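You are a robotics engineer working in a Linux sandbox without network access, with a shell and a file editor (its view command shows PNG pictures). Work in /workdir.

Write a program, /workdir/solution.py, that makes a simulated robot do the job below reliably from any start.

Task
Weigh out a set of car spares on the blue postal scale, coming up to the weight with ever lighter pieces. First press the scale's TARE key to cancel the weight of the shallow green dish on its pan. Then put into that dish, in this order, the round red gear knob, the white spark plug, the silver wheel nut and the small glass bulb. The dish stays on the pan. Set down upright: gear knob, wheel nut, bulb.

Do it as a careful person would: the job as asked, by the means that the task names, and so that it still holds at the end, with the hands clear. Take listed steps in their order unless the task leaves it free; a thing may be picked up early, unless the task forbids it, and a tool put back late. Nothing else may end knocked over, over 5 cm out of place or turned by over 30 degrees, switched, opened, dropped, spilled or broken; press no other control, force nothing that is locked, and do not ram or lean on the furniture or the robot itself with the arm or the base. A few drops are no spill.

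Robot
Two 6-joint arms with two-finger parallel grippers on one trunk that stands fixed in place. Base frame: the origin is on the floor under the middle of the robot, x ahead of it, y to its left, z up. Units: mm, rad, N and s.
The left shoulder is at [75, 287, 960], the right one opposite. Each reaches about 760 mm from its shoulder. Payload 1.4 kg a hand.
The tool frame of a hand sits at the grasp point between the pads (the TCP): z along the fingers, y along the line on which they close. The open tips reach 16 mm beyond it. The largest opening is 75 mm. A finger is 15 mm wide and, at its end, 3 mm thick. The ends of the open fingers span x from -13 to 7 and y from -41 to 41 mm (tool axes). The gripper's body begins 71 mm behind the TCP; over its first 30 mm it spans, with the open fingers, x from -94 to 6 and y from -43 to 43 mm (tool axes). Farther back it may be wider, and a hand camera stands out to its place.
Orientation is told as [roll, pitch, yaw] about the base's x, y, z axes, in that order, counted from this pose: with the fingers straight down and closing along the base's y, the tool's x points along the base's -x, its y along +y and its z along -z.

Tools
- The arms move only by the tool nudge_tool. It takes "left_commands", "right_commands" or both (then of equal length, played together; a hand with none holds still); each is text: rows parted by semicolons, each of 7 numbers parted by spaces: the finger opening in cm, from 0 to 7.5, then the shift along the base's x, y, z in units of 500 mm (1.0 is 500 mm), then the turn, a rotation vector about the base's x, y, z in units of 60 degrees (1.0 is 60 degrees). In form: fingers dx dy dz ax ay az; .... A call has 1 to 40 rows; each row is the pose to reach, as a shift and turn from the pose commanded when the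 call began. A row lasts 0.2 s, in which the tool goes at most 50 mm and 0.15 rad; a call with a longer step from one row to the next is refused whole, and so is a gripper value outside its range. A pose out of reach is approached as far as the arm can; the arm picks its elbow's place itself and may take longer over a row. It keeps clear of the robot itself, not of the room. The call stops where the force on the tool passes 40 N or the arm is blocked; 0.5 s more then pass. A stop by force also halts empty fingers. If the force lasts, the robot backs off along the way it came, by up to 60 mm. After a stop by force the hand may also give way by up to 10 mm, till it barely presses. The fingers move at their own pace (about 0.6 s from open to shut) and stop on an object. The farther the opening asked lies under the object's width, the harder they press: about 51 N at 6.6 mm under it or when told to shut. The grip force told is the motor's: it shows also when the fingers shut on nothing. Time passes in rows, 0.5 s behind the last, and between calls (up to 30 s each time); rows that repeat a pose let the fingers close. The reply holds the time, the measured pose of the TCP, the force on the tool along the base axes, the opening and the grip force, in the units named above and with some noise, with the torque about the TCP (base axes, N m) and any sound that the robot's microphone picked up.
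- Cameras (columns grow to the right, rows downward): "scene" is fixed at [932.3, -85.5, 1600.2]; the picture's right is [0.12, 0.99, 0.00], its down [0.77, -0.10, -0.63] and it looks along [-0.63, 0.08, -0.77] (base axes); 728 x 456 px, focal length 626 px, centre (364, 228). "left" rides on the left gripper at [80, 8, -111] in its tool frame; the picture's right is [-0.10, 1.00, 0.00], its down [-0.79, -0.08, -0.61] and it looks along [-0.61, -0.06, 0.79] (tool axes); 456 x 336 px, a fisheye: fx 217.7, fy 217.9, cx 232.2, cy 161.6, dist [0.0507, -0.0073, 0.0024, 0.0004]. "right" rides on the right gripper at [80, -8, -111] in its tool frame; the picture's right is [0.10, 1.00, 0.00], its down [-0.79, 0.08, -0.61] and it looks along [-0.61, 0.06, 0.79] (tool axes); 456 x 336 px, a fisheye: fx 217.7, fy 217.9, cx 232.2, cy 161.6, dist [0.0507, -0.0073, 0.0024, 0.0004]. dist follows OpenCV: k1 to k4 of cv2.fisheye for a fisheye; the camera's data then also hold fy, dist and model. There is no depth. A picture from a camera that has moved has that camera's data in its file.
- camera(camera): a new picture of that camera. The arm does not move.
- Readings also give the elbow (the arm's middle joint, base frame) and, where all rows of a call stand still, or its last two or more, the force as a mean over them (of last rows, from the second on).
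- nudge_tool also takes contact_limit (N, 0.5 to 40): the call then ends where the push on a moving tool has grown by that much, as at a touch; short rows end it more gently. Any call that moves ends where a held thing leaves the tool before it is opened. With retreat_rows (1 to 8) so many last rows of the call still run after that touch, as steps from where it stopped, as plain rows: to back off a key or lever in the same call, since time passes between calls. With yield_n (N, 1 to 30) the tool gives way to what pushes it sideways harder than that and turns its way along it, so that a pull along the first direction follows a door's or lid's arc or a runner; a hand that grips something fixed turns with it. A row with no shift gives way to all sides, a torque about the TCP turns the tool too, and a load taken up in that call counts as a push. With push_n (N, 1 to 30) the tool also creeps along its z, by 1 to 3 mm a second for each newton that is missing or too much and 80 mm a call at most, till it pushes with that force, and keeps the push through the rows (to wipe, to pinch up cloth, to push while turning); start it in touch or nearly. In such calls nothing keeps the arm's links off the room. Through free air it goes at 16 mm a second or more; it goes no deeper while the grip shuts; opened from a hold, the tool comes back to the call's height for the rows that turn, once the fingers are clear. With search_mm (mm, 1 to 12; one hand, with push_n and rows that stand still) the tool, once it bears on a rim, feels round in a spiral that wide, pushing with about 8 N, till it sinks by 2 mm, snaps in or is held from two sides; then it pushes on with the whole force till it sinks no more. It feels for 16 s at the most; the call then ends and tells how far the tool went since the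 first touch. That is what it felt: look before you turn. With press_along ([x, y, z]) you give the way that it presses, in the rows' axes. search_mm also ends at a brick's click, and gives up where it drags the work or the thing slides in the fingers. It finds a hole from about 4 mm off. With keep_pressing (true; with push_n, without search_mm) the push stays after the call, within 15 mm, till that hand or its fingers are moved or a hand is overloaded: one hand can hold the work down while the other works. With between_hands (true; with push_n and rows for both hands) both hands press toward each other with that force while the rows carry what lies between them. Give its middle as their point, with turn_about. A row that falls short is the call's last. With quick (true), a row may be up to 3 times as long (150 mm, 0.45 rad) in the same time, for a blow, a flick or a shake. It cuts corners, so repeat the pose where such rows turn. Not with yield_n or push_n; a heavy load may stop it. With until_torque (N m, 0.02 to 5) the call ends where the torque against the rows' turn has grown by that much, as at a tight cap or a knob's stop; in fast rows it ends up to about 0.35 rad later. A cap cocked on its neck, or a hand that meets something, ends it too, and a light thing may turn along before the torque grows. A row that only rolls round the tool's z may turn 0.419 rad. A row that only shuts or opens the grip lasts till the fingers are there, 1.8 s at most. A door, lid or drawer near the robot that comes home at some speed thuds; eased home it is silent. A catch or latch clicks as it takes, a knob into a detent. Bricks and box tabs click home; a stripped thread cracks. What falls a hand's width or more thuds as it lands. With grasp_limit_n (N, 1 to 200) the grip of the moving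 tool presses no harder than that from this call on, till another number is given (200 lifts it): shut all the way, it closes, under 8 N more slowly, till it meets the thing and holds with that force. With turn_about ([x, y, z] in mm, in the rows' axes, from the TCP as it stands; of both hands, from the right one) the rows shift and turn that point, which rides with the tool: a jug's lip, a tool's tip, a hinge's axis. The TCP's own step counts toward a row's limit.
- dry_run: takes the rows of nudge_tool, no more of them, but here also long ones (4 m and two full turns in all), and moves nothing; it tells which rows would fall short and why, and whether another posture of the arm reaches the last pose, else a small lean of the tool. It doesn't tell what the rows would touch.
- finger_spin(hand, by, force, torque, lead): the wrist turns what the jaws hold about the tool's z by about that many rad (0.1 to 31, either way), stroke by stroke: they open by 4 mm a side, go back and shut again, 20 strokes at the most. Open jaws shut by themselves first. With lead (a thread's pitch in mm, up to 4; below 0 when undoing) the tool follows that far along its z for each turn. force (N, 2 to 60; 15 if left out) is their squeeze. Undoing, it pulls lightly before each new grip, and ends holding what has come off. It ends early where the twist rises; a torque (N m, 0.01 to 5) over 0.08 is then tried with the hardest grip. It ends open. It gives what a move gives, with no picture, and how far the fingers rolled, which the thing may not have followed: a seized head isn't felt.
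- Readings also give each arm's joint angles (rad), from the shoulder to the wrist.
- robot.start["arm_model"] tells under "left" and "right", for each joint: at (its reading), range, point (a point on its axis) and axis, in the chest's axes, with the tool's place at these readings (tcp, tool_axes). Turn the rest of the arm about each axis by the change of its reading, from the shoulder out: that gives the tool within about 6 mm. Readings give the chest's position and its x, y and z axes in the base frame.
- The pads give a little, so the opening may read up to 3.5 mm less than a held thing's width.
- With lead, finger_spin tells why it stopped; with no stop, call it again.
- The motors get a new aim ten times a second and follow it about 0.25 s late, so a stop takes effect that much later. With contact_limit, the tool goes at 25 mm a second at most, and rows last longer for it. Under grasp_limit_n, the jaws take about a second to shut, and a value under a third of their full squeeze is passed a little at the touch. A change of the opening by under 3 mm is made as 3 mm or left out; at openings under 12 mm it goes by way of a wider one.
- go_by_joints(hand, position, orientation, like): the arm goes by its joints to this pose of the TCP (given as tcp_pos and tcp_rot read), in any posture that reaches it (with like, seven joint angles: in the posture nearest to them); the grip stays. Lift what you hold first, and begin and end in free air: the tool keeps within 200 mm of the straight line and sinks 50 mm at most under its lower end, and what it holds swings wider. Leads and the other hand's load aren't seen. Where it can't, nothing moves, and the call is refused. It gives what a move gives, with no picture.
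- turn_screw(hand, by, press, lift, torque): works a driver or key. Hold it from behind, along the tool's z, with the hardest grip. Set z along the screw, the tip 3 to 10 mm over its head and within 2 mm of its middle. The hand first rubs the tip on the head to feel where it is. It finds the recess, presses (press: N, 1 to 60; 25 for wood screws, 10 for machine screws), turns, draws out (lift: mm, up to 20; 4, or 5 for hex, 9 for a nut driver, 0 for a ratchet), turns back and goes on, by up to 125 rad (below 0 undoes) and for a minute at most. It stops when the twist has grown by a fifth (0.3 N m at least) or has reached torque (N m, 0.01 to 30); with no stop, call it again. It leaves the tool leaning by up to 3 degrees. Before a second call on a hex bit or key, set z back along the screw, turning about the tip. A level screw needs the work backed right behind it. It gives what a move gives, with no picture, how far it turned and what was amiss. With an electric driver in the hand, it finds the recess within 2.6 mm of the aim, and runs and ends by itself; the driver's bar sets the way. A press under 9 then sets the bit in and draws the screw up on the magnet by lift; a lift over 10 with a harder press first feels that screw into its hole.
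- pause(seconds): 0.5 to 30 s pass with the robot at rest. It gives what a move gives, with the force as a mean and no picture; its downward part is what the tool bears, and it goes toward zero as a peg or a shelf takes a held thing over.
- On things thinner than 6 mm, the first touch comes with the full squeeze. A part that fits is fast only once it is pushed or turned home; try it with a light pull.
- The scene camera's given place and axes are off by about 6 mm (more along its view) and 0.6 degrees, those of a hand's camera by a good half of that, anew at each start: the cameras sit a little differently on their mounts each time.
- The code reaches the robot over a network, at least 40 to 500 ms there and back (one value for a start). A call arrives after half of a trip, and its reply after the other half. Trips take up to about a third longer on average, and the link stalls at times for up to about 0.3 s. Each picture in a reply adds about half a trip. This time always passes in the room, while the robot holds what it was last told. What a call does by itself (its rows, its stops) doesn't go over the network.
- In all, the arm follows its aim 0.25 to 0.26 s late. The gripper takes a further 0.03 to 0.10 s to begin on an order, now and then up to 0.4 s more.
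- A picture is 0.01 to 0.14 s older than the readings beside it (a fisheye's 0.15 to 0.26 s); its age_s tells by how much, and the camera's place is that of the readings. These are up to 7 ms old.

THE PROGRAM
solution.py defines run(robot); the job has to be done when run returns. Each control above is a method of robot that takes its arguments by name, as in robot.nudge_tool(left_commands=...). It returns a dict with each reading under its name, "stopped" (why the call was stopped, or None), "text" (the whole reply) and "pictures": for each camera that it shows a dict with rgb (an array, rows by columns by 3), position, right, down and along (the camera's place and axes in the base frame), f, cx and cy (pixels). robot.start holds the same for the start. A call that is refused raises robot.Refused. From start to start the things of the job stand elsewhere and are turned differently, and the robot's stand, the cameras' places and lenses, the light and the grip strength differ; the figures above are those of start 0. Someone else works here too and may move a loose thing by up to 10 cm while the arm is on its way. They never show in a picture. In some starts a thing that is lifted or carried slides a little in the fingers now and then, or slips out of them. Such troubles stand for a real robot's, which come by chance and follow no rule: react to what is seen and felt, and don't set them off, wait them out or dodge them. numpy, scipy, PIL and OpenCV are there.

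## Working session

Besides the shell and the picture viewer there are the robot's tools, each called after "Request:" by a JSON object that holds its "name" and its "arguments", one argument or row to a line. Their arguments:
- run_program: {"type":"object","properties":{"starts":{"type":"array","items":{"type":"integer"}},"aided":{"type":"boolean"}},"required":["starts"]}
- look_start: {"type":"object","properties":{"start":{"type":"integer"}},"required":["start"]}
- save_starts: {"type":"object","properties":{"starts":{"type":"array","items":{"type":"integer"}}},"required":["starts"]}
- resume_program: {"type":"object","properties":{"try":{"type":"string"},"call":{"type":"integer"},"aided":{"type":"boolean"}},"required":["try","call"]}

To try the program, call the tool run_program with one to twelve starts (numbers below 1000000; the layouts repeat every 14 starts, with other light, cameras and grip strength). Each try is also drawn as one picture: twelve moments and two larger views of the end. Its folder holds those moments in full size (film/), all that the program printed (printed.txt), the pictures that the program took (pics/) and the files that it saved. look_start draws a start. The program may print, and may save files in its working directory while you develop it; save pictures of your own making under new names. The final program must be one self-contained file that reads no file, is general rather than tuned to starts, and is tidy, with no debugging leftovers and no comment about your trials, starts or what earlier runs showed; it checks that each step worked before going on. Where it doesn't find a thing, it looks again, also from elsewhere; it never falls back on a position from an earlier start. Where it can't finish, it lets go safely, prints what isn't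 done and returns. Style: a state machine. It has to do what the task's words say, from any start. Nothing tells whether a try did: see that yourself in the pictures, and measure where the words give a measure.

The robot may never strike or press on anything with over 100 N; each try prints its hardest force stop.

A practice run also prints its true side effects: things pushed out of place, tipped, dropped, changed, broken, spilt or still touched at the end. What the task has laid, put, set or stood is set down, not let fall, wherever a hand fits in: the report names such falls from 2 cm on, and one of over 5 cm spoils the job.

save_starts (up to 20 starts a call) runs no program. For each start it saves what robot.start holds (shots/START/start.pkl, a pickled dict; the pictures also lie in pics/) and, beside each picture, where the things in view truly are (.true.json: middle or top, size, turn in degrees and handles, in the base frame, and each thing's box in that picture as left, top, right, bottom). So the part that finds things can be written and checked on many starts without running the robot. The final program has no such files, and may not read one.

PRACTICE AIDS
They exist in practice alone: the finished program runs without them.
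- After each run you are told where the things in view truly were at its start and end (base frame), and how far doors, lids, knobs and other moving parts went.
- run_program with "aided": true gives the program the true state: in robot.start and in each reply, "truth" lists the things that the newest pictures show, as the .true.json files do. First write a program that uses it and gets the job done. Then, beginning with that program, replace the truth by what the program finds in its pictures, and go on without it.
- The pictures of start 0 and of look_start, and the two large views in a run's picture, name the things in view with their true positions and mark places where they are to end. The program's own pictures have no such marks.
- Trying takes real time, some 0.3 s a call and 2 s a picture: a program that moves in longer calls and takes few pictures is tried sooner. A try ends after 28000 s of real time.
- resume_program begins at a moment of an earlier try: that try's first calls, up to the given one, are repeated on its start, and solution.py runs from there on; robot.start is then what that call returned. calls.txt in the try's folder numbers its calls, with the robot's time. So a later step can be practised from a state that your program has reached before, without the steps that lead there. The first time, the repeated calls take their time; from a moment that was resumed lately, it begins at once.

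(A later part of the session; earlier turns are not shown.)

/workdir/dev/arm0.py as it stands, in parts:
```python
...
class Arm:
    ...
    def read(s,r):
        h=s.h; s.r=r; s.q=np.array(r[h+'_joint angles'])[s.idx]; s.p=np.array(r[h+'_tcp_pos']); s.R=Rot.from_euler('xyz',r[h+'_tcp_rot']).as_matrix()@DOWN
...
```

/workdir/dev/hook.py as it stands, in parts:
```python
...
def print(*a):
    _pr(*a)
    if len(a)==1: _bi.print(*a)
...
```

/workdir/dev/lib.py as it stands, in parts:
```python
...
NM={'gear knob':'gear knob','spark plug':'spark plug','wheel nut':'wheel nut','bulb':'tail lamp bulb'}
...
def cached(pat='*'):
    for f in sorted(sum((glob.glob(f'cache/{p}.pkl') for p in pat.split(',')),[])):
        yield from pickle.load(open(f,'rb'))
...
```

```bash
cd /workdir && cat src/d_plan.py
```

```text
# ---------------------------------------------------------------- keeping clear

UNFIT = 100.0       # a plan that costs this much is not to be carried out
TRUNK = (Pose(np.array([78.0, 0.0, 855.0]), np.eye(3)), (135, 443, 52))


def box_gap(spheres, boxes):
    """The least gap between each set of spheres and boxes given as (pose, half sizes)."""
    gap = np.full(spheres.shape[:-2], 99.0)
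    for pose, half in boxes:
        x, y, z = np.moveaxis(np.abs(pose.local(spheres[..., :3])) - half, -1, 0)
        distance = (np.sqrt(sum(np.maximum(beyond, 0) ** 2 for beyond in (x, y, z)))
                    + np.minimum(np.maximum(np.maximum(x, y), z), 0))
        gap = np.minimum(gap, (distance - spheres[..., 3]).min(-1))
    return gap


def sphere_gap(spheres, bodies):
    """The least gap between each set of spheres and the spheres of these bodies."""
    others = np.vstack([*bodies, np.zeros(4)])
    distance = (cdist(others[:, :3], spheres[..., :3].reshape(-1, 3)) - others[:, 3:]).min(0)
    return (distance.reshape(spheres.shape[:-1]) - spheres[..., 3]).min(-1)


def bottom(spheres):
    return (spheres[..., 2] - spheres[..., 3]).min(-1)


def carried(spheres, p, R):
    """Spheres that are given in the tool's frame, for each of many poses of the tool."""
    centres = spheres[:, :3] @ R.transpose(0, 2, 1) + p[:, None]
    return np.concatenate([centres, np.broadcast_to(spheres[:, 3:], (*centres.shape[:2], 1))], -1)


def swept(spheres, arm, q):
    """Likewise, all along the swing down to each of these joint vectors."""
    return np.concatenate([carried(spheres, *arm.forward(arm.swung(q, height))[:2])
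                           for height in (54, 36, 18, 0)], 1)


def crowding(gap):
    return (np.maximum(15 - gap, 0) / 5) ** 2 + UNFIT * (gap < 2)


def strain(room):
    return (np.maximum(0.5 - room, 0) / 0.16) ** 3 + UNFIT * (room < 0.09)


class Surroundings:
    """What a hand has to keep clear of."""

    def __init__(self, desk, without=None):
        def box(centre, half):
            return Pose(desk.dish.place(centre), desk.dish.R), half

        self.bodies = [kind.spheres(pose) + [0, 0, 0, kind.berth]
                       for kind, pose in desk.things.items() if kind is not without]
        self.scale = ([box((-28, 0, -31), (113, 86, 18)), box((0, 0, -31), (86, 101, 27))]
                      + [box((x, 0, -1), (3, 60, 9)) for x in (-82, 82)]
                      + [box((0, y, -1), (85, 3, 9)) for y in (-57, 57)])
        self.back_of_desk = [box((430, 0, -1), (300, 900, 45))]

    def gap(self, spheres, level):
        """The gaps to what stands higher than a level."""
        boxes = [(pose, half) for pose, half in self.scale if pose.p[2] + half[2] > level + 4]
        return np.minimum(box_gap(spheres, boxes), sphere_gap(spheres, self.bodies))

    def room(self, spheres, margin):
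        """The room that a hand on its way has, beyond this margin."""
        return np.min([self.gap(spheres, TABLE) - margin, bottom(spheres) - TABLE - margin,
                       box_gap(spheres, [TRUNK]) - 4, box_gap(spheres, self.back_of_desk)], 0)

    def hand_cost(self, spheres, level):
        """What speaks against working here, with the fingertips near this level."""
        body = spheres[:, -len(HAND_BODY):]
        gap = np.min([self.gap(spheres, level), box_gap(body, [TRUNK]), bottom(body) - level], 0)
        return crowding(gap) + 6 * ramp(box_gap(spheres, self.back_of_desk), 10, -40)


def hover(arm, pose, shift, spheres, surroundings):
    """A pose that is in reach and in the clear, shifted from another as nearly as wanted."""
    out, up = grid(np.arange(-60, 46, 15), np.arange(-30, 61, 15))
    changes = np.c_[out, 0 * out, up] @ attitude(arm.outward(pose.p)).T
    p, R = pose.p + shift + changes, np.tile(pose.R, (len(changes), 1, 1))
    lack = np.maximum(-surroundings.room(carried(spheres, p, R), 22), 0)
    costs = norm(changes) + 5 * lack + 1000 * (arm.inverse(p, R)[1] < 0.07)
    return Pose(p[costs.argmin()], pose.R)


def swing_start(arm, pose, spheres, surroundings):
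    """The lowest pose, on the swing down to this one, that is well in the clear."""
    p, R, _ = arm.forward(arm.swung(arm.joints_for(pose), np.arange(42, 103, 5.0)[:, None]))
    lowest = np.minimum(surroundings.room(carried(spheres, p, R), 20), 0).argmax()
    return Pose(p[lowest], R[lowest])


def route(arm, goal, spheres, surroundings, margin):
    """Joint waypoints to the goal, raised at the shoulder wherever something is in the way."""
    line = np.linspace(arm.q, arm.joints_for(goal), 15)
    rise = np.array([0, 1, 0, -1, 0, 0]) / arm.forward(line)[2][:, 2, 1:2]
    lifts, steps = np.arange(0, 200, 8.0), np.arange(len(line))
    q = np.clip(line[:, None] + lifts[:, None] * rise[:, None], arm.low + 0.02, arm.high - 0.02)
    room = surroundings.room(carried(spheres, *arm.forward(q.reshape(-1, 6))[:2]), margin)
    room = np.minimum.accumulate(room.reshape(len(line), -1)[:, ::-1], 1)[:, ::-1]
    wanted = np.minimum(0, np.minimum(room[0, 0] + 7 * steps, room[-1, 0] + 7 * steps[::-1]))
    needed = np.minimum((room < wanted[:, None]).sum(1), len(lifts) - 1)
    needed = np.max(needed - 2 * np.maximum(np.abs(steps - steps[:, None]) - 1, 0), 1)
    return [*q[steps, needed][0 if needed[0] else 1:], *[line[-1]] * int(needed[-1] > 0)]


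# ---------------------------------------------------------------- planning

@dataclass(eq=False)
class Grip:
    """A way of holding a thing."""
    arm: Arm
    opening: float
    held: Pose        # the thing's pose in the hand
    cost: float

    def hand(self, thing):
        return thing.times(self.held.inverse())


@dataclass(eq=False)
class Setting:
    """A way of setting a gripped thing down."""
    grip: Grip
    hand: Pose
    level: float
    opening: float
    cost: float = 0.0
    spot: int = 0
    body: np.ndarray = None       # the spheres of the thing, once it rests
    spheres: np.ndarray = None    # those of thing and hand, all the way down

    def outcome(self):
        """The spot at which this leaves the thing and, if that lies, the way it points."""
        axis = self.hand.R @ self.grip.held.R[:, 2]
        return self.spot, None if axis[2] > 0.8 else round(bearing(axis) / (15 * DEG)) % 24


def tip_depth(R, opening):
    """How far the fingertips reach below the TCP."""
    tips = np.vstack([finger_points(0, side) for side in (-1, 1)])
    return np.max(-R[..., 2, :] @ tips.T, -1) + np.abs(R[..., 2, 1]) * opening / 2


def all_grips(arm, kind, thing, plays, twists, rolls):
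    """Grips on a thing, with so much play (mm) between the open fingers, and turned so (degrees).

    The thing lies as deep between the pads as the level under it allows, and off their middle
    by as much as lets both fingers pass it on their slanting way down.
    """
    tilt, height = kind.rest(thing)
    play, twist, lean, roll = grid(plays, twists, np.arange(-5, 7) * 7.5, rolls if tilt else [0])
    opening = kind.width + play + 2 * (kind is KNOB)
    R = tool_axes(kind.yaw(thing) + twist * DEG, lean * DEG, roll * DEG)
    x = -1.5 + 3.2 * lean * DEG
    z = (tip_depth(R, opening) + 3 * (kind is KNOB) + x * R[:, 2, 0] - height) / -R[:, 2, 2]
    slant = arm.swing_direction(thing.p) @ R
    y = (kind is not KNOB) * (25 - z) / 2 * slant[:, 1] / np.maximum(-slant[:, 2], 0.2)
    places = np.where(z[:, None] > 1, np.c_[x, y, z], [-4, 0, 1])
    axes = R.transpose(0, 2, 1) @ thing.R
    on_corners = (kind is NUT and not tilt) * (1 + np.cos(6 * twist * DEG))
    costs = (((15 - play / 2 + np.abs(y)) / 4.5) ** 3 + np.abs((lean - 8) / 17) ** 3
             + (roll / 7) ** 2 + 3 * on_corners + np.maximum(z - 9, 0) ** 2)
    square = np.abs(axes[:, 1, 2]) < (0.5 if kind is KNOB else 0.01)
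    return [Grip(arm, opening[k], Pose(places[k], axes[k]), costs[k])
            for k in np.flatnonzero(square & (z < 14))]


def attitudes_for(kind, held, tilt):
    """Axes of a hand with no heading that give the held thing about this tilt, and their costs."""
    lean, roll = grid(np.arange(-38, 49), np.arange(-30, 31, 2))
    R = tool_axes(0.0, lean * DEG, roll * DEG)
    errors = np.abs(tilt_of(R @ held.R[:, 2]) - tilt) / ((20 if kind is NUT else 11) * DEG)
    costs = 13 * errors ** 2 + (roll / 15) ** 2
    best = costs.argmin()
    fit = (roll == roll[best]) & ((lean - lean[best]) % 8 == 0) & (errors < 1)
    return R[fit], costs[fit]


def find_settings(kind, grip, tilt, spots, surroundings):
    """Ways of setting the gripped thing down, with this tilt, at these spots."""
    arm, held, opening = grip.arm, grip.held, kind.width + 14
    attitudes, costs = attitudes_for(kind, held, tilt)
    spot, pick, twist = grid(np.arange(len(spots)), np.arange(len(costs)), np.arange(-7, 8))
    if not len(spot):
        return []
    level = spots[0, 2]
    R = attitude((np.round(arm.outward(spots[spot]) / (15 * DEG)) + twist) * 15 * DEG) @ attitudes[pick]
    p = spots[spot] - R @ held.p
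    p[:, 2] = level + np.maximum(tip_depth(R, opening), np.max(-R[:, 2] @ held.place(kind.points).T, 1))
    body = carried(kind.spheres(held), p, R)
    costs = (grip.cost + costs[pick] + (twist / 4) ** 2
             + crowding(surroundings.gap(body, level) + (3 if level > TABLE else -20)))
    q, room = arm.inverse(p, R, costs < UNFIT)
    costs += strain(room)
    kept = np.argsort(costs)[:min(500, np.sum(costs < UNFIT))]
    if not len(kept):
        return []
    spheres = swept(np.vstack([kind.spheres(held), hand_spheres(opening)]), arm, q[kept])
    costs[kept] += surroundings.hand_cost(spheres, level)
    return [Setting(grip, Pose(p[k], R[k]), level, opening, costs[k], spot[k],
                    body[k] + [0, 0, 0, kind.berth], sweep)
            for k, sweep in zip(kept, spheres) if costs[k] < UNFIT]


def cheapest(options, group_of, each):
    """The cheapest few options of each group, as one list a group."""
    groups = {}
    for option in sorted(options, key=lambda option: option.cost):
        groups.setdefault(group_of(option), []).append(option)
    return [group[:each] for group in groups.values()]


def arrange(choices):
    """The setting for the first thing that also leaves the best room for those that follow.

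    For each thing, in order, choices holds its settings, in one list for each spot.
    """
    plans = [(0.0, [])]
    for by_spot in filter(None, choices):
        settings = [setting for group in by_spot for setting in group]
        bounds = np.cumsum([0] + [len(group) for group in by_spot])
        spheres = np.array([setting.spheres for setting in settings])
        own, crowded, longer = np.array([setting.cost for setting in settings]), {}, []
        for cost, plan in plans:
            for earlier in plan:
                if earlier not in crowded:
                    crowded[earlier] = crowding(sphere_gap(spheres, [earlier.body]))
            costs = cost + own + sum(crowded[earlier] for earlier in plan)
            best = [a + costs[a:b].argmin() for a, b in zip(bounds, bounds[1:])]
            best = sorted(best, key=costs.__getitem__)[:6 if plan else None]
            longer += [(costs[k], plan + [settings[k]]) for k in best]
        plans = sorted(longer, key=lambda entry: entry[0])[:120]
    return plans[0][1][0]


class Planner:
    """Chooses arms, grips and places."""

    def __init__(self, desk, arms):
        self.desk, self.arms = desk, arms
        self.failed = []        # the poses of the hand in grips that went wrong

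    def key_press(self):
        """The arm and the axes of its hand for pressing the TARE key, or None."""
        key, options = self.desk.dish.place(TARE_KEY), []
        twist, lean = grid(np.arange(-45, 46, 15) * DEG, np.arange(10, 41, 5) * DEG)
        for arm in self.arms:
            R = tool_axes(arm.outward(key) + twist, lean)
            p = key - R @ FINGERTIP
            costs = (Surroundings(self.desk).hand_cost(carried(hand_spheres(0), p, R), PAN)
                     + strain(arm.inverse(p + 30 * UP, R)[1]) + twist ** 2 + (lean / 0.35) ** 2)
            options += zip(costs, [arm] * len(R), R)
        cost, arm, R = min(options, key=lambda option: option[0])
        return (arm, R) if cost < UNFIT else None

    def grips(self, kind):
        """The grips that can be had on a spare: the best for each way it may lie in each hand."""
        thing, surroundings, found = self.desk.things[kind], Surroundings(self.desk, kind), []
        for arm in self.arms:
            grips = all_grips(arm, kind, thing, (30, 21, 13), range(0, 360, 15), range(-21, 22, 7))
            hands = [grip.hand(thing) for grip in grips]
            p, R = np.array([hand.p for hand in hands]), np.array([hand.R for hand in hands])
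            q, room = arm.inverse(p, R)
            costs = strain(room) + 0.4 * q[:, 5] ** 2 + [grip.cost for grip in grips]
            for failed in self.failed:
                costs += 4 * (norm(p - failed.p) < 20) * (norm(turn_vector(R @ failed.R.T)) < 0.2)
            for opening in {grip.opening for grip in grips}:
                alike = np.array([grip.opening == opening for grip in grips]) & (costs < UNFIT)
                if alike.any():
                    costs[alike] += surroundings.hand_cost(
                        swept(hand_spheres(opening), arm, q[alike]), self.desk.level_at(thing.p))
            found += [replace(grip, cost=cost) for grip, cost in zip(grips, costs) if cost < UNFIT]
        groups = cheapest(found, lambda grip: (grip.arm, *np.round(10 * grip.held.R[:, 2])), 1)
        return [group[0] for group in groups]

    def into_dish(self, kind, grips):
        """The best few settings with these grips, in one list for each spot of the dish."""
        x, y = grid(np.arange(-55, 56, 11), np.arange(-30, 31, 10))
        spots, surroundings = self.desk.dish.place(np.c_[x, y, 0 * x]), Surroundings(self.desk, kind)
        return cheapest([setting for grip in grips for setting in find_settings(
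            kind, grip, kind.rests[0][0], spots, surroundings)], lambda setting: setting.spot, 5)

    def by_way_of_table(self, kind, grips):
        """Settings on the table from which a new grip leads into the dish, with their whole costs."""
        def settings(grip, rest):
            return find_settings(kind, grip, rest[0], self.desk.bare, Surroundings(self.desk, kind))

        onward = {}
        for arm, rest in product(self.arms, kind.rests):
            ahead = Pose(arm.pivots[0] + [450, 0, 0], attitude(0.0, rest[0]))
            for grip in all_grips(arm, kind, ahead, [30], (0, 180) if rest[0] else [30], [0]):
                last = self.into_dish(kind, [replace(grip, cost=0.0)])
                for setting in settings(grip, rest) if last else ():
                    onward[setting.outcome()] = min(onward.get(setting.outcome(), UNFIT),
                                                    setting.cost + last[0][0].cost)
        for grip, rest in product(grips[:40], kind.rests):
            for setting in settings(grip, rest):
                if setting.outcome() in onward:
                    yield replace(setting, cost=setting.cost + onward[setting.outcome()] + 10)

    def choose(self, kind, grips, later):
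        """The best setting with one of these grips, mindful of the spares to follow, or None."""
        direct = self.into_dish(kind, grips)
        if not direct or direct[0][0].cost > grips[0].cost + 20:
            detour = min(self.by_way_of_table(kind, grips) if grips else (),
                         key=lambda setting: setting.cost, default=None)
            if not direct or detour and detour.cost < direct[0][0].cost:
                return detour
        return arrange([direct] + [self.into_dish(other, self.grips(other)[:6]) for other in later
                                   if other in self.desk.things])
```

```bash
cd /workdir && cat src/e_job.py; cat dev/hook.py dev/drop.py build.sh
```

```text
# ---------------------------------------------------------------- the job

VIEWPOINTS = [(480, -220), (480, 220), (520, 0), (480, -420), (480, 420)]


class GiveUp(Exception):
    """The job cannot be finished."""


class Job:
    """The state machine: each state is a method that returns the next one."""

    def __init__(self, robot):
        self.robot = robot
        self.arms = [Arm(robot, side) for side in ("left", "right")]
        self.desk = Desk()
        self.planner = Planner(self.desk, self.arms)
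        self.tries = Counter()
        self.tared = False
        self.placed = set()       # the spares that have been set down in the dish
        self.arm = None           # the one at work; the other is parked
        self.kind = None          # the spare that is being dealt with
        self.setting = None       # the plan for it
        self.held = None          # its pose in the hand
        self.way_back = None      # the setting that puts it back where it was
        self.last_seen = {}       # where each spare was before it went missing

    def run(self):
        state = self.survey
        while state:
            try:
                state = state()
            except (Hindered, self.robot.Refused) as trouble:
                print(f"{state.__name__}: {trouble}")
                state = self.recover
            except GiveUp as reason:
                print(f"Giving up: {reason}")
                state = self.finish

    # -- what is known

    def undone(self):
        things = self.desk.things
        return [kind for kind in SPARES if not (
            kind in self.placed and kind in things and self.desk.in_place(kind, things[kind]))]

    def count(self, what, most):
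        self.tries[what] += 1
        if self.tries[what] > most:
            raise GiveUp(f"too many tries to {what}")
        return self.tries[what]

    def grip_pose(self):
        return self.setting.grip.hand(self.desk.things[self.kind])

    # -- seeing

    def look(self, sought=None):
        """A view from the working hand, blind to the spares in front of what is sought."""
        view, things = self.arm.look(), self.desk.things
        for kind in sorted(things, key=lambda kind: norm(things[kind].p - view.pose.p)):
            if kind is sought:
                break
            if view.visible(things[kind].place(kind.points)).any():
                view.hide(kind, things[kind], 3)
        if self.held:
            view.hide(self.kind, self.arm.pose.times(self.held), 3)
        return view

    def sight_dish(self, needed=True):
        """Correct the working hand's pose by the dish; returns the view."""
        view, dish = self.look(), self.desk.dish

        def fit(poses, covariance):
            state, covariance, share = fit_dish(view, dish, poses, covariance)
            print("dish", round(share, 2))
            return state if share > 0.4 else None, covariance

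        seen = self.arm.fix(view, dish, (0.5, 0.4 * DEG), fit)
        if needed and not seen:
            raise Hindered("the dish is not where it was")
        self.desk.dish = seen or dish
        return view

    def spot(self, view):
        """Find the spare in a view from the working hand, near where it should be."""
        kind, desk = self.kind, self.desk
        sighting = desk.find(view, kind, desk.things[kind].p, 150 if kind is KNOB else 35)
        if not sighting:
            self.last_seen[kind] = desk.things.pop(kind).p
            desk.misses.append((kind, self.last_seen[kind]))
            raise Hindered(f"the {kind.name} is not where it was")
        return sighting

    def sight_thing(self):
        """Correct the poses of hand and spare by one another; tells whether it has been moved."""
        arm, kind, known = self.arm, self.kind, self.desk.things[self.kind]
        view = self.look(kind)
        seen, resting = self.spot(view)
        moved = (norm(seen.p - known.p) > (20 if arm.landmark is known else 35)
                 or seen.R[:, 2] @ known.R[:, 2] < 0.9)

        def fit(poses, covariance):
            return fit_sighting(view, seen, poses, covariance, 0.008 if kind is KNOB else 0.04)

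        self.desk.things[kind] = arm.fix(view, resting if moved else known,
                                         (20 if moved else 4, 30 * DEG), fit)
        return moved

    # -- moving

    def bulk(self, arm):
        """Spheres round a hand and what it holds."""
        spheres = hand_spheres(max(arm.width, arm.opening))
        holding = self.held and arm is self.arm
        return np.vstack([self.kind.spheres(self.held), spheres]) if holding else spheres

    def travel(self, arm, goal):
        if self.desk.dish is None:
            return arm.move(goal)
        margin, pace = (20, 25) if self.held else (30, 45)
        arm.follow(route(arm, goal, self.bulk(arm), Surroundings(self.desk), margin), pace)

    def go_over(self, pose, shift):
        arm = self.arm
        self.travel(arm, hover(arm, pose, shift, self.bulk(arm), Surroundings(self.desk)))

    def park(self, arm):
        goal = Pose(np.array([330, 330 if arm.side == "left" else -330, 1000.0]), TOOL_DOWN)
        if norm(arm.pose.p - goal.p) > 40:
            self.travel(arm, goal)

    def overlook(self, place):
        """Go where the working hand's camera has a place in the middle of a wide view."""
        arm = self.arm
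        R = tool_axes(arm.outward(place), np.arange(5, 71, 5) * DEG)
        p = place - R @ [-105, 0, 145]
        first = np.argmax(arm.inverse(p, R)[1] > 0.2)
        self.travel(arm, Pose(p[first], R[first]))

    def employ(self, arm):
        """Make this the working arm. If it is new, it takes its bearings, and True is returned."""
        self.park(next(other for other in self.arms if other is not arm))
        self.arm, arm.opening = arm, OPEN
        if arm.landmark or not self.desk.dish:
            return False
        self.overlook(self.desk.dish.p)
        self.sight_dish()
        return True

    def draw_back(self):
        """Let go of what the fingers are shut on, and raise them clear of everything."""
        arm = self.arm
        if arm.opening == 0 and arm.width > 3:
            arm.set_fingers(min(OPEN, arm.width + 14))
        arm.rise(TABLE + 110 - arm.pose.p[2])

    # -- the states

    def survey(self):
        """With the hands out of the way, find the dish and the spares with the scene camera."""
        if self.arm:
            self.park(self.arm)
        view = View(self.robot.camera(camera="scene")["pictures"]["scene"])
        self.desk.survey(view, [kind for kind in SPARES if not (self.held and kind is self.kind)])
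        if self.desk.dish is None:
            return self.seek
        return self.aim if self.held else self.plan if self.tared else self.tare

    def seek(self):
        """Look with a hand's camera, each time elsewhere, for what the scene camera misses."""
        desk, kind = self.desk, self.kind
        places = [np.array([x, y, DISH_FLOOR]) for x, y in VIEWPOINTS]
        attempt = self.count(f"find the {kind.name if kind else 'dish'}", 2 * len(places))
        place = self.last_seen.pop(kind, places[attempt % len(places)])
        self.employ(min(self.arms, key=lambda arm: norm(arm.pivots[0] - place)))
        self.overlook(place)
        view = self.look(kind)
        if desk.dish is None:
            desk.survey(view, [])
        elif sighting := desk.find(view, kind, place, 170):
            desk.things[kind] = sighting[1]
        return self.survey

    def tare(self):
        """Press the TARE key with shut fingers, and see that the display then shows zero."""
        force = (10, 18, 28, 30, 30)[self.count("tare the scale", 5) - 1]
        if not (way := self.planner.key_press()):
            raise GiveUp("the TARE key is out of reach")
        (arm, R), desk = way, self.desk

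        def over_key(height):
            tip = R @ FINGERTIP * [1, 1, 0] - UP * tip_depth(R, 0)
            return Pose(desk.dish.place(TARE_KEY) - tip + height * UP, R)

        self.employ(arm)
        self.go_over(over_key(0), 60 * UP)
        self.sight_dish()
        arm.set_fingers(0.0)
        arm.move(over_key(15), pace=15)
        print("display", read_display(self.sight_dish(needed=False), desk.dish))
        arm.move(over_key(3), pace=6)
        arm.press(force)
        arm.move(over_key(25), tolerance=4)
        self.robot.pause(seconds=2)
        text = read_display(self.sight_dish(needed=False), desk.dish)
        if text is None or text > ZERO_TEXT:
            self.overlook(desk.dish.p)
            text = read_display(self.sight_dish(), desk.dish)
        print("display", text)
        self.tared = text is not None and text <= ZERO_TEXT
        return self.plan if self.tared else self.tare

    def plan(self):
        """Choose arm, grip and place for the next spare."""
        if not self.undone():
            return self.finish
        kind, *later = self.undone()
        self.kind = kind
        if kind not in self.desk.things:
            return self.seek
        self.count(f"plan for the {kind.name}", 20)
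        self.setting = self.planner.choose(kind, self.planner.grips(kind), later)
        if self.setting:
            return self.approach
        if self.desk.in_place(kind, self.desk.things[kind]):
            print(f"The {kind.name} fell into the dish, and no hand fits in to set it down anew.")
            self.placed.add(kind)
            return self.plan
        self.count(f"get at the {kind.name}", 2)
        self.last_seen[kind] = self.desk.things.pop(kind).p
        return self.seek

    def approach(self):
        """Go over the spare and look at it; plan anew if it is not as the plan took it to be."""
        if self.employ(self.setting.grip.arm):
            return self.plan
        planned = self.grip_pose()
        self.go_over(planned, 85 * unit(UP - planned.R[:, 2]))
        moved = self.sight_thing()
        turned = norm(turn_vector(self.grip_pose().R @ planned.R.T)) > 12 * DEG
        if moved or turned or self.kind not in self.undone():
            return self.plan
        return self.descend if self.arm.reaches(self.grip_pose()) else self.plan

    def descend(self):
        """Bring the open fingers round the spare, looking on the way."""
        arm, kind = self.arm, self.kind
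        self.planner.failed.append(self.grip_pose())
        arm.set_fingers(self.setting.grip.opening)
        arm.come_down(self.grip_pose(), [54, 32 if kind is KNOB else 25])
        for attempt in range(5):
            if self.sight_thing():
                self.draw_back()
                return self.plan
            goal = self.grip_pose()
            miss = np.abs((arm.pose.p - goal.p) @ attitude(bearing(goal.R[:, 1])))
            print("miss", miss.round(1) if attempt else "")
            if (miss < np.array([1 if kind is KNOB else 2, 2.5, 3.5]) + 0.5 * attempt).all():
                return self.close
            if kind is KNOB:
                arm.move(goal, pace=8, tolerance=1.5)
            else:
                arm.touch_down(goal, 20)
                arm.rests_on(self.desk.level_at(self.desk.things[kind].p))
        raise Hindered(f"the fingers do not line up with the {kind.name}")

    def close(self):
        """Grip the spare, and feel that it is between the pads."""
        arm, kind, grip = self.arm, self.kind, self.setting.grip
        arm.set_fingers(0.0, kind.force)
        print("width", arm.width)
        if abs(arm.width - kind.width) > 5:
            self.desk.upset.add(kind)
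            raise Hindered(f"the fingers closed to {arm.width:.0f} mm on the {kind.name}")
        self.planner.failed.pop()
        self.placed.discard(kind)
        thing = self.desk.things.pop(kind)
        held = arm.pose.inverse().times(thing)
        squared = turn_about([0.0, 1.0, 0.0], np.arctan2(held.R[0, 2], held.R[2, 2]))
        self.held = Pose(held.p * [1, 0, 1], held.R if kind is KNOB else squared)
        self.way_back = Setting(grip, arm.pose, self.desk.level_at(thing.p), grip.opening)
        self.tries["aim"] = 0
        return self.aim

    def aim(self):
        """Choose the place for the spare as it lies in the hand; failing that, its old one."""
        self.tries["aim"] += 1
        grip = replace(self.setting.grip, held=self.held)
        later = [kind for kind in self.undone() if kind is not self.kind]
        self.setting = (self.tries["aim"] < 5 and self.planner.choose(self.kind, [grip], later)
                        or self.way_back)
        return self.carry

    def carry(self):
        """Lift the spare and take it over its place."""
        arm = self.arm
        arm.rise(20)
        arm.check_hold()
        self.travel(arm, swing_start(arm, self.setting.hand, self.bulk(arm), Surroundings(self.desk)))
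        arm.check_hold()
        return self.set_down

    def set_down(self):
        """Lower the spare till it rests, let go and draw back."""
        arm, kind, setting = self.arm, self.kind, self.setting
        if setting.level > TABLE:
            self.sight_dish()
            if not arm.reaches(setting.hand) and setting is not self.way_back:
                return self.aim
            arm.come_down(setting.hand, [40, 14])
            self.sight_dish(needed=False)
        arm.touch_down(setting.hand, 12 if setting.level > TABLE else 25)
        print("rest", (arm.pose.p - setting.hand.p).round(1))
        arm.check_hold()
        self.desk.things[kind] = self.desk.at_rest(kind, arm.pose.times(self.held))
        self.held = None
        self.placed.add(kind)
        arm.set_fingers(setting.opening)
        arm.rise(45)
        return self.inspect

    def inspect(self):
        """See from close by how the spare has come to rest."""
        self.desk.things[self.kind] = self.spot(self.look(self.kind))[1]
        return self.survey

    def recover(self):
        """Draw back, with the spare if it is still held, and look at everything again."""
        arm = self.arm
        self.count("recover", 36 if self.held else 30)
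        if self.held and arm.width < 4:
            self.desk.upset.add(self.kind)
            self.last_seen[self.kind] = np.r_[arm.pose.p[:2], self.desk.level_at(arm.pose.p)]
            self.held = None
        if self.held:
            arm.rise(30)
        elif arm:
            self.draw_back()
        return self.survey

    def finish(self):
        """Take the hands away, and tell what is not done."""
        for step in [self.draw_back] * bool(self.arm) + [partial(self.park, a) for a in self.arms]:
            try:
                step()
            except (Hindered, self.robot.Refused) as trouble:
                print(f"finish: {trouble}")
        undone = ["tare"] * (not self.tared) + [kind.name for kind in self.undone()]
        print("Not done: " + ", ".join(undone) if undone else "Done.")


def run(robot):
    Job(robot).run()


# ======== DEV HOOK
import pickle as _pk, traceback as _tb, time as _tm
import builtins as _bi
_txt=open('trace.txt','w')
def _pr(*a): _bi.print(*a,file=_txt,flush=True)
def print(*a):
    _pr(*a)
    if len(a)==1: _bi.print(*a)
class _Spy:
    def __init__(s,r): s.r=r; s.start=r.start; s.Refused=r.Refused; s.log=[('start',{},r.start)]; s.job=None; s.t=0
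    def __getattr__(s,n):
        def f(**kw):
            r=getattr(s.r,n)(**kw); s.log.append((n,kw,r)); s.t=r.get('t',s.t)
            if n=='nudge_tool':
                ex=[l for l in r['text'].split('\n') if any(w in l for w in ('sound','reach','click','thud','heard'))]
                if r['stopped'] or ex: _pr(f'   {[e[:100] for e in ex] or str()}')
            return r
        return f
_fo=fit_outline
def fit_outline(*a,**k):
    global _share
    r=_fo(*a,**k); _share=r[2]; return r
_fix=Arm.fix
def _fix2(self,view,known,*a):
    res=_fix(self,view,known,*a); S=self.robot
    S.log.append(('fix',dict(side=self.side,ok=res is not None,share=_share,pose=((res or known).p,(res or known).R),cam=(view.pose.p,view.pose.R),hand=(self.pose.p,self.pose.R),offset=self.offset,twist=turn_vector(self.twist),sd=np.sqrt(np.diag(self.doubt)),kind=S.job.kind and S.job.kind.name,dish=known is S.job.desk.dish),None)); S.nfix=getattr(S,'nfix',0)
    return res
def _ang(R):
    h=bearing(R[:,1])-np.pi/2; z=attitude(h).T@R[:,2]
    return f"h{wrap(h)/DEG:.0f} l{np.arctan2(z[0],-z[2])/DEG:.0f}"+(f" r{np.arcsin(R[2,1])/DEG:.0f}" if abs(R[2,1])>.02 else '')
def _wrap(name):
    f=getattr(Job,name)
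    def g(self):
        S=self.robot; _pr(f'[{sum(l[0] in ("nudge_tool","camera","pause") for l in S.log)}] t={S.t:.0f} {name} {self.kind.name if self.kind else ""}')
        S.log.append(('state',dict(name=name,kind=self.kind and self.kind.name),None))
        r=f(self)
        if (name=='plan' and r.__name__=='approach') or name=='aim':
            s=self.setting; _pr(f'    {s.grip.arm.side[0]} '+(f'{_ang(self.grip_pose().R)} o{s.grip.opening:.0f} {self.desk.things[self.kind].p.round()}' if name=='plan' else '')+f'>{_ang(s.hand.R)} c{s.grip.cost:.0f}/{s.cost:.0f} at {self.desk.dish.local(s.hand.place(s.grip.held.p)).round()}')
        S.log.append(('things',{k.name:(p.p,p.R) for k,p in self.desk.things.items()},None))
        return r
    g.__name__=name; setattr(Job,name,g)
def run(robot):
    Arm.fix=_fix2
    for n in STATES:
        if hasattr(Job,n) and not hasattr(getattr(Job,n),'_w'): _wrap(n); getattr(Job,n)._w=1
    S=_Spy(robot)
    try:
        S.job=Job(S); S.job.run()
    except Exception: _tb.print_exc()
    finally: _pk.dump(S.log,open('log.pkl','wb'))
STATES='survey seek tare plan approach descend close aim carry set_down inspect recover review finish'.split()
# ---- emulated slips, to exercise the recovery
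_get=_Spy.__getattr__
def _get2(s,n):
    f=_get(s,n)
    if n!='nudge_tool': return f
    def g(**kw):
        d=s.__dict__
        if 'rng' not in d:
            d['rng']=np.random.default_rng(int(s.start['pictures']['scene']['rgb'].sum())); d['left']={k.name:int(d['rng'].integers(3,15)) for k in SPARES}
        st=[l[1] for l in s.log if l[0]=='state'][-1]
        if st['name']!='carry' or st['kind'] not in d['left']: return f(**kw)
        key=next(k for k in kw if 'commands' in k); rows=[r.split() for r in kw[key].split(';')]; k=d['left'][st['kind']]
        if k>len(rows): d['left'][st['kind']]-=len(rows); return f(**kw)
        del d['left'][st['kind']]; rows=rows[:k]+[list(rows[min(k,len(rows)-1)])]
        for r in rows[-2:]: r[0]='%.2f'%((s.job.arm.width+9)/10)
        f(**{key:';'.join(' '.join(r) for r in rows)})
        r=dict(f(**{key:'0 0 0 0 0 0 0;0 0 0 0 0 0 0'})); r['stopped']='test drop at z %.0f'%r[key[:-9]+'_tcp_pos'][2]; return r
    return g
_Spy.__getattr__=_get2
#!/bin/bash
cd /workdir; cat src/[a-e]_*.py > solution.py; [ "$1" = final ] || cat dev/hook.py $1 >> solution.py; python3 -m py_compile solution.py && wc -l solution.py
```

```bash
cd /workdir && cat dev/lib.py dev/rep.py dev/tr.sh dev/ed.py dev/mkset.py dev/show.py; ls; ls runs 2>/dev/null | tail -20; ls cache | head
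```

```text
import sys,pickle,json,time,glob,os
exec(''.join(open(f).read() for f in sorted(glob.glob('/workdir/src/[a-e]_*.py'))))
from PIL import Image
np.set_printoptions(suppress=True,linewidth=200,precision=1)
NM={'gear knob':'gear knob','spark plug':'spark plug','wheel nut':'wheel nut','bulb':'tail lamp bulb'}
def tr(n):
    d=json.load(open(f'shots/{n}/pics/000_scene.true.json'))
    d=d if isinstance(d,list) else d['things']
    return {t['name']:t for t in d if 'centre' in t}
def true_pose(k,T):
    t=T[NM[k.name]]; tilt,h=k.rests[0]; yaw=t['yaw']*DEG+{'spark plug':-np.pi/2,'bulb':np.pi/2}.get(k.name,0)
    R=attitude(yaw,tilt); p=np.array([*t['centre'][:2],TABLE+h])
    if tilt: p=p-R[:,2]*sum(k.ends)/2
    return Pose(p,R)
def true_dish(T): return Pose(np.array([*T['coin dish']['centre'][:2],DISH_FLOOR]),attitude(T['coin dish']['yaw']*DEG))
def overlay(v,pieces,pose,half,out=300,img=None,cam=None,label='',at=None):
    cam=cam or v.pose
    c=v.project(pose.p if at is None else at,cam); z=out/(2*half)
    M=np.array([[z,0,out/2-z*c[0]],[0,z,out/2-z*c[1]]])
    im=cv2.warpAffine((v.rgb if img is None else np.dstack([img*255]*3)).astype(np.uint8),M,(out,out),flags=cv2.INTER_CUBIC)
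    if pieces:
        P,N,K=outline(v,cam,pieces,pose); uv=v.project(pose.place(P),cam)
        s,cl=find_edges(v,uv,N,np.array([c for c,_ in pieces])[K],1.5)
        for (a,b),ss,cc in zip(uv@M[:,:2].T+M[:,2],s,cl):
            if 1<=a<out-1 and 1<=b<out-1: im[int(b):int(b)+2,int(a):int(a)+2]=(0,255,255) if cc>.5 and abs(ss)<1 else (255,0,255)
    cv2.putText(im,label,(2,12),0,0.42,(0,0,0),3);cv2.putText(im,label,(2,12),0,0.42,(255,255,0),1)
    return im
def sheet(ims,cols,f='pics/m.png'):
    ims=list(ims); ims+=[0*ims[0]]*(-len(ims)%cols)
    Image.fromarray(np.vstack([np.hstack(ims[i:i+cols]) for i in range(0,len(ims),cols)])).save(f)
class Fake:
    def __init__(s,st): s.start=st; s.pic=None
    def camera(s,camera): return s.pic
def replay(run):
    """yield (n,state,kind,arm,view,truth,fixes) for each hand picture, with the estimate that the run had after it"""
    log=pickle.load(open(run+'/log.pkl','rb')); F=Fake(log[0][2]); arms={s:Arm(F,s) for s in('left','right')}; n=0; st={'name':'','kind':''}
    for i,(name,kw,r) in enumerate(log):
        if name in('nudge_tool','camera','pause'): n+=1
        if name=='state': st=kw
        if name=='nudge_tool': [a.take(r) for a in arms.values()]
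        if name=='camera' and kw['camera']!='scene':
            a=arms[kw['camera']]; fx=[]
            for l in log[i+1:]:
                if l[0]!='fix': break
                fx.append(l[1])
            if fx: a.offset,a.twist=fx[-1]['offset'],turn(fx[-1]['twist'])
            F.pic=r
            yield n,st['name'],st['kind'],a,a.look(),{t['name']:t for t in r.get('truth',[]) if 'centre' in t},fx
import builtins
def cached(pat='*'):
    for f in sorted(sum((glob.glob(f'cache/{p}.pkl') for p in pat.split(',')),[])):
        yield from pickle.load(open(f,'rb'))
def view_of(c):
    v=View(c['pic']); v.pose=Pose(*c['cam']); v.free=c['free'].astype(np.float32); return v
def pic_at(run,n):
    log=pickle.load(open(glob.glob('runs/'+run)[0]+'/log.pkl','rb')); _,kw,r=[l for l in log if l[0] in('nudge_tool','camera','pause')][n-1]
    return View(r['pictures'][kw['camera']]),{t['name']:t for t in r.get('truth',[]) if 'centre' in t}
"""compact report: odd true moves, end state, low scores"""
exec(open('dev/lib.py').read())
import re
for run in sorted(sum((glob.glob('runs/'+a) for a in sys.argv[1:]),[])):
    log=pickle.load(open(run+'/log.pkl','rb')); n=0; last={}; st={'name':'','kind':''}; out=[]; held=set()
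    for name,kw,r in log:
        if name in('nudge_tool','camera','pause'): n+=1
        if name=='state':
            st=kw
            if st['name']=='carry': held.add(NM[st['kind']])
        if name not in('camera','start'): continue
        for t in r.get('truth',[]):
            if 'centre' in t and t['name'] in [*NM.values(),'coin dish','postal scale']:
                s=np.array([*t['centre'],t['yaw'],t['tilt']]); l=last.get(t['name']); last[t['name']]=(n,s)
                if t['name'] in held:
                    if st['name']!='set_down': held.discard(t['name'])
                    if st['name']=='inspect' and s[4]<3 or st['name']=='set_down' and s[4]<16: continue
                if l is not None and (np.abs(s-l[1])>[2,2,1,6,2]).any(): out.append(f"  {l[0]}-{n} {st['name']}/{(st['kind'] or '')[-4:]}: {t['name'][-4:]} {s.astype(int)} d{(s-l[1])[:2].astype(int)}")
    end=''
    if last:
        d=last['coin dish'][1]; D=Pose(np.r_[d[:2],DISH_FLOOR],attitude(d[3]*DEG))
        end=' '.join(f"{D.local(last[v][1][:3])[:2].round().astype(int)}t{last[v][1][4]:.0f}" for v in NM.values())
    T=open(run+'/trace.txt').read()
    print(run[5:],end,'minfit',min(map(float,re.findall(r'fit (0\.\d+)',T))),'mindish',min(map(float,re.findall(r'dish (\d\.\d+)',T))),'plans',T.count(' plan '),'grips',T.count('width'),T.strip().split('\n')[-1]); 
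    if out: print('\n'.join(out))
#!/bin/bash
# compact trace
for d in runs/$1; do echo "== $d"; sed -E 's/^\[([0-9]+)\] t=[0-9]+ (\w+) .*/\1:\2/; s/ +/ /g; s/stopped=None//' $d/trace.txt | tr '\n' ' ' | sed -E 's/ ([0-9]+:plan)/\n\1/g' | head -${2:-40}; echo; done
def sub(f,a,b):
    f={'A':'src/a_shapes.py','V':'src/b_vision.py','W':'src/b_world.py','C':'src/c_arm.py','P':'src/d_plan.py','J':'src/e_job.py','H':'dev/hook.py'}.get(f,f)
    s=open(f).read(); assert s.count(a)==1,(f,s.count(a),a); open(f,'w').write(s.replace(a,b))
"""cache hand pictures of runs, with estimates and truth"""
exec(open('dev/lib.py').read())
os.makedirs('cache',exist_ok=True)
for run in sorted(sum((glob.glob('runs/'+a) for a in sys.argv[1:]),[])):
    out=[]; dish=None
    for n,st,kind,a,v,T,fx in replay(run):
        if fx and fx[-1]['dish']: dish=fx[-1]['pose']
        out.append(dict(run=run[5:8]+'_'+run[14:],n=n,st=st,kind=kind,side=a.side,pic=a.robot.pic['pictures'][a.side],cam=(v.pose.p,v.pose.R),free=v.free>0,hand=(a.pose.p,a.pose.R),mount=(a.mount.p,a.mount.R),width=a.width,T=T,fx=fx,dish=dish,T0={t['name']:t for t in a.robot.start.get('truth',[]) if 'centre' in t}))
    pickle.dump(out,open(f'cache/{run[5:]}.pkl','wb'))
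"""show.py run first last [cols] [scale] : hand pictures with the fitted outlines"""
exec(open('dev/lib.py').read())
run=glob.glob(f'runs/{sys.argv[1]}')[0]; log=pickle.load(open(run+'/log.pkl','rb'))
sel=eval(sys.argv[2]); cols=int(sys.argv[3]) if len(sys.argv)>3 else 4; z=float(sys.argv[4]) if len(sys.argv)>4 else 1
K={k.name:k for k in SPARES}; ims=[]; n=0; state=''
for i,(name,kw,r) in enumerate(log):
    if name=='state': state=kw['name']
    if name in('nudge_tool','camera','pause'): n+=1
    if name!='camera' or n not in sel: continue
    v=View(r['pictures'][kw['camera']]); im=cv2.resize(v.rgb.astype(np.uint8),(int(456*z),int(336*z)),interpolation=cv2.INTER_CUBIC); lab=f'{n} {state}'
    fx=[]
    for l in log[i+1:]:
        if l[0]!='fix': break
        fx.append(l[1])
    lab+=' '+' '.join('%.2f'%f.get('share',0) for f in fx)
    for f in fx[-1:]:
        pieces=[DISH,DISPLAY] if f['dish'] else K[f['kind']].pieces; P=Pose(*f['pose']); C=Pose(*f['cam'])
        for a,b in (v.project(P.place(outline(v,C,pieces,P)[0]),C)+.5)*z:
            if 0<=a<456*z-1 and 0<=b<336*z-1: im[int(b),int(a)]=(0,255,255) if f['ok'] else (255,0,255)
    cv2.putText(im,lab,(2,12),0,0.45,(0,0,0),3);cv2.putText(im,lab,(2,12),0,0.45,(255,255,0),1)
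    ims.append(im if kw['camera']=='scene' and 0 else im[:int(float(os.environ.get('H',240))*z)] if kw['camera']!='scene' else cv2.resize(v.rgb.astype(np.uint8),(int(456*z),int(float(os.environ.get('H',240))*z))))
sheet(ims,cols)
__pycache__
build.sh
cache
dev
pics
runs
shots
solution.py
src
src_v015
src_v016
start0
015_start6
015_start7
015_start8
015_start9
016_start0
016_start1
016_start12
016_start14
016_start2
016_start4
016_start7
016_start8
017_start0
017_start1
017_start10
017_start13
017_start3
017_start5
017_start6
017_start9
012_start1.pkl
012_start2.pkl
012_start3.pkl
013_start3.pkl
013_start5.pkl
014_start3.pkl
014_start5.pkl
015_start10.pkl
015_start11.pkl
015_start13.pkl
```

```bash
cd /workdir && export OMP_NUM_THREADS=1 && python3 dev/mkset.py '016*' '017*' && cat > dev/t1.py <<'E'
exec(open('dev/lib.py').read())
import collections
seen=collections.OrderedDict()
for c in cached('*'):
    for nm in NM.values():
        t=c['T'].get(nm)
        if t and t['tilt']>20 and c['width']>0:
            key=(c['run'],nm,round(t['tilt']),round(t['centre'][2]))
            seen.setdefault(key,[]).append(c['n'])
            last=t
for k,v in seen.items(): print(k,v[0],v[-1],len(v))
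print(last)
E
python3 dev/t1.py
```

```text
('015_11', 'spark plug', 90, 787) 63 70 3
('015_11', 'spark plug', 90, 863) 74 74 1
('015_11', 'spark plug', 90, 839) 79 79 1
('015_11', 'spark plug', 90, 827) 87 156 16
('015_13', 'gear knob', 68, 839) 62 104 10
('015_8', 'gear knob', 68, 799) 61 61 1
('017_0', 'gear knob', 103, 802) 33 81 21
('017_1', 'gear knob', 177, 765) 36 40 2
('017_1', 'gear knob', 177, 764) 42 42 1
('017_1', 'gear knob', 176, 766) 46 50 2
('017_1', 'gear knob', 178, 767) 54 54 1
('017_10', 'gear knob', 176, 766) 40 40 1
('017_10', 'gear knob', 177, 766) 44 44 1
('017_10', 'gear knob', 179, 767) 46 46 1
('017_10', 'gear knob', 180, 766) 50 78 8
('017_13', 'gear knob', 103, 802) 33 75 11
('017_13', 'gear knob', 99, 850) 57 57 1
('017_13', 'gear knob', 100, 823) 59 59 1
('017_13', 'gear knob', 35, 889) 79 79 1
('017_13', 'gear knob', 36, 858) 81 81 1
('017_13', 'gear knob', 68, 839) 88 315 28
('017_13', 'gear knob', 65, 853) 105 105 1
('017_13', 'gear knob', 66, 844) 111 111 1
('017_13', 'gear knob', 66, 843) 117 123 2
('017_13', 'gear knob', 65, 880) 129 129 1
('017_13', 'gear knob', 66, 853) 131 131 1
('017_13', 'gear knob', 67, 852) 158 233 2
('017_13', 'gear knob', 67, 845) 164 239 3
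('017_13', 'gear knob', 66, 845) 176 176 1
('017_13', 'gear knob', 63, 882) 182 182 1
('017_13', 'gear knob', 65, 845) 184 259 2
('017_13', 'gear knob', 68, 843) 245 251 2
('017_13', 'gear knob', 64, 881) 257 257 1
('017_13', 'gear knob', 60, 848) 319 325 2
('017_13', 'gear knob', 64, 811) 327 327 1
('017_13', 'gear knob', 68, 799) 334 344 4
('017_13', 'wheel nut', 90, 790) 385 421 10
('017_5', 'gear knob', 180, -2001) 68 68 1
('017_6', 'tail lamp bulb', 90, 789) 223 235 5
('017_6', 'tail lamp bulb', 88, 871) 239 239 1
('017_6', 'tail lamp bulb', 89, 834) 241 241 1
('017_6', 'tail lamp bulb', 90, 829) 249 249 1
('017_9', 'gear knob', 68, 799) 33 39 3
{'name': 'gear knob', 'centre': [455.0, -201.0, 799.0], 'size': [44.0, 44.0, 48.0], 'yaw': -74.0, 'tilt': 68, 'foot_top_z': [769.0, 829.0]}
```

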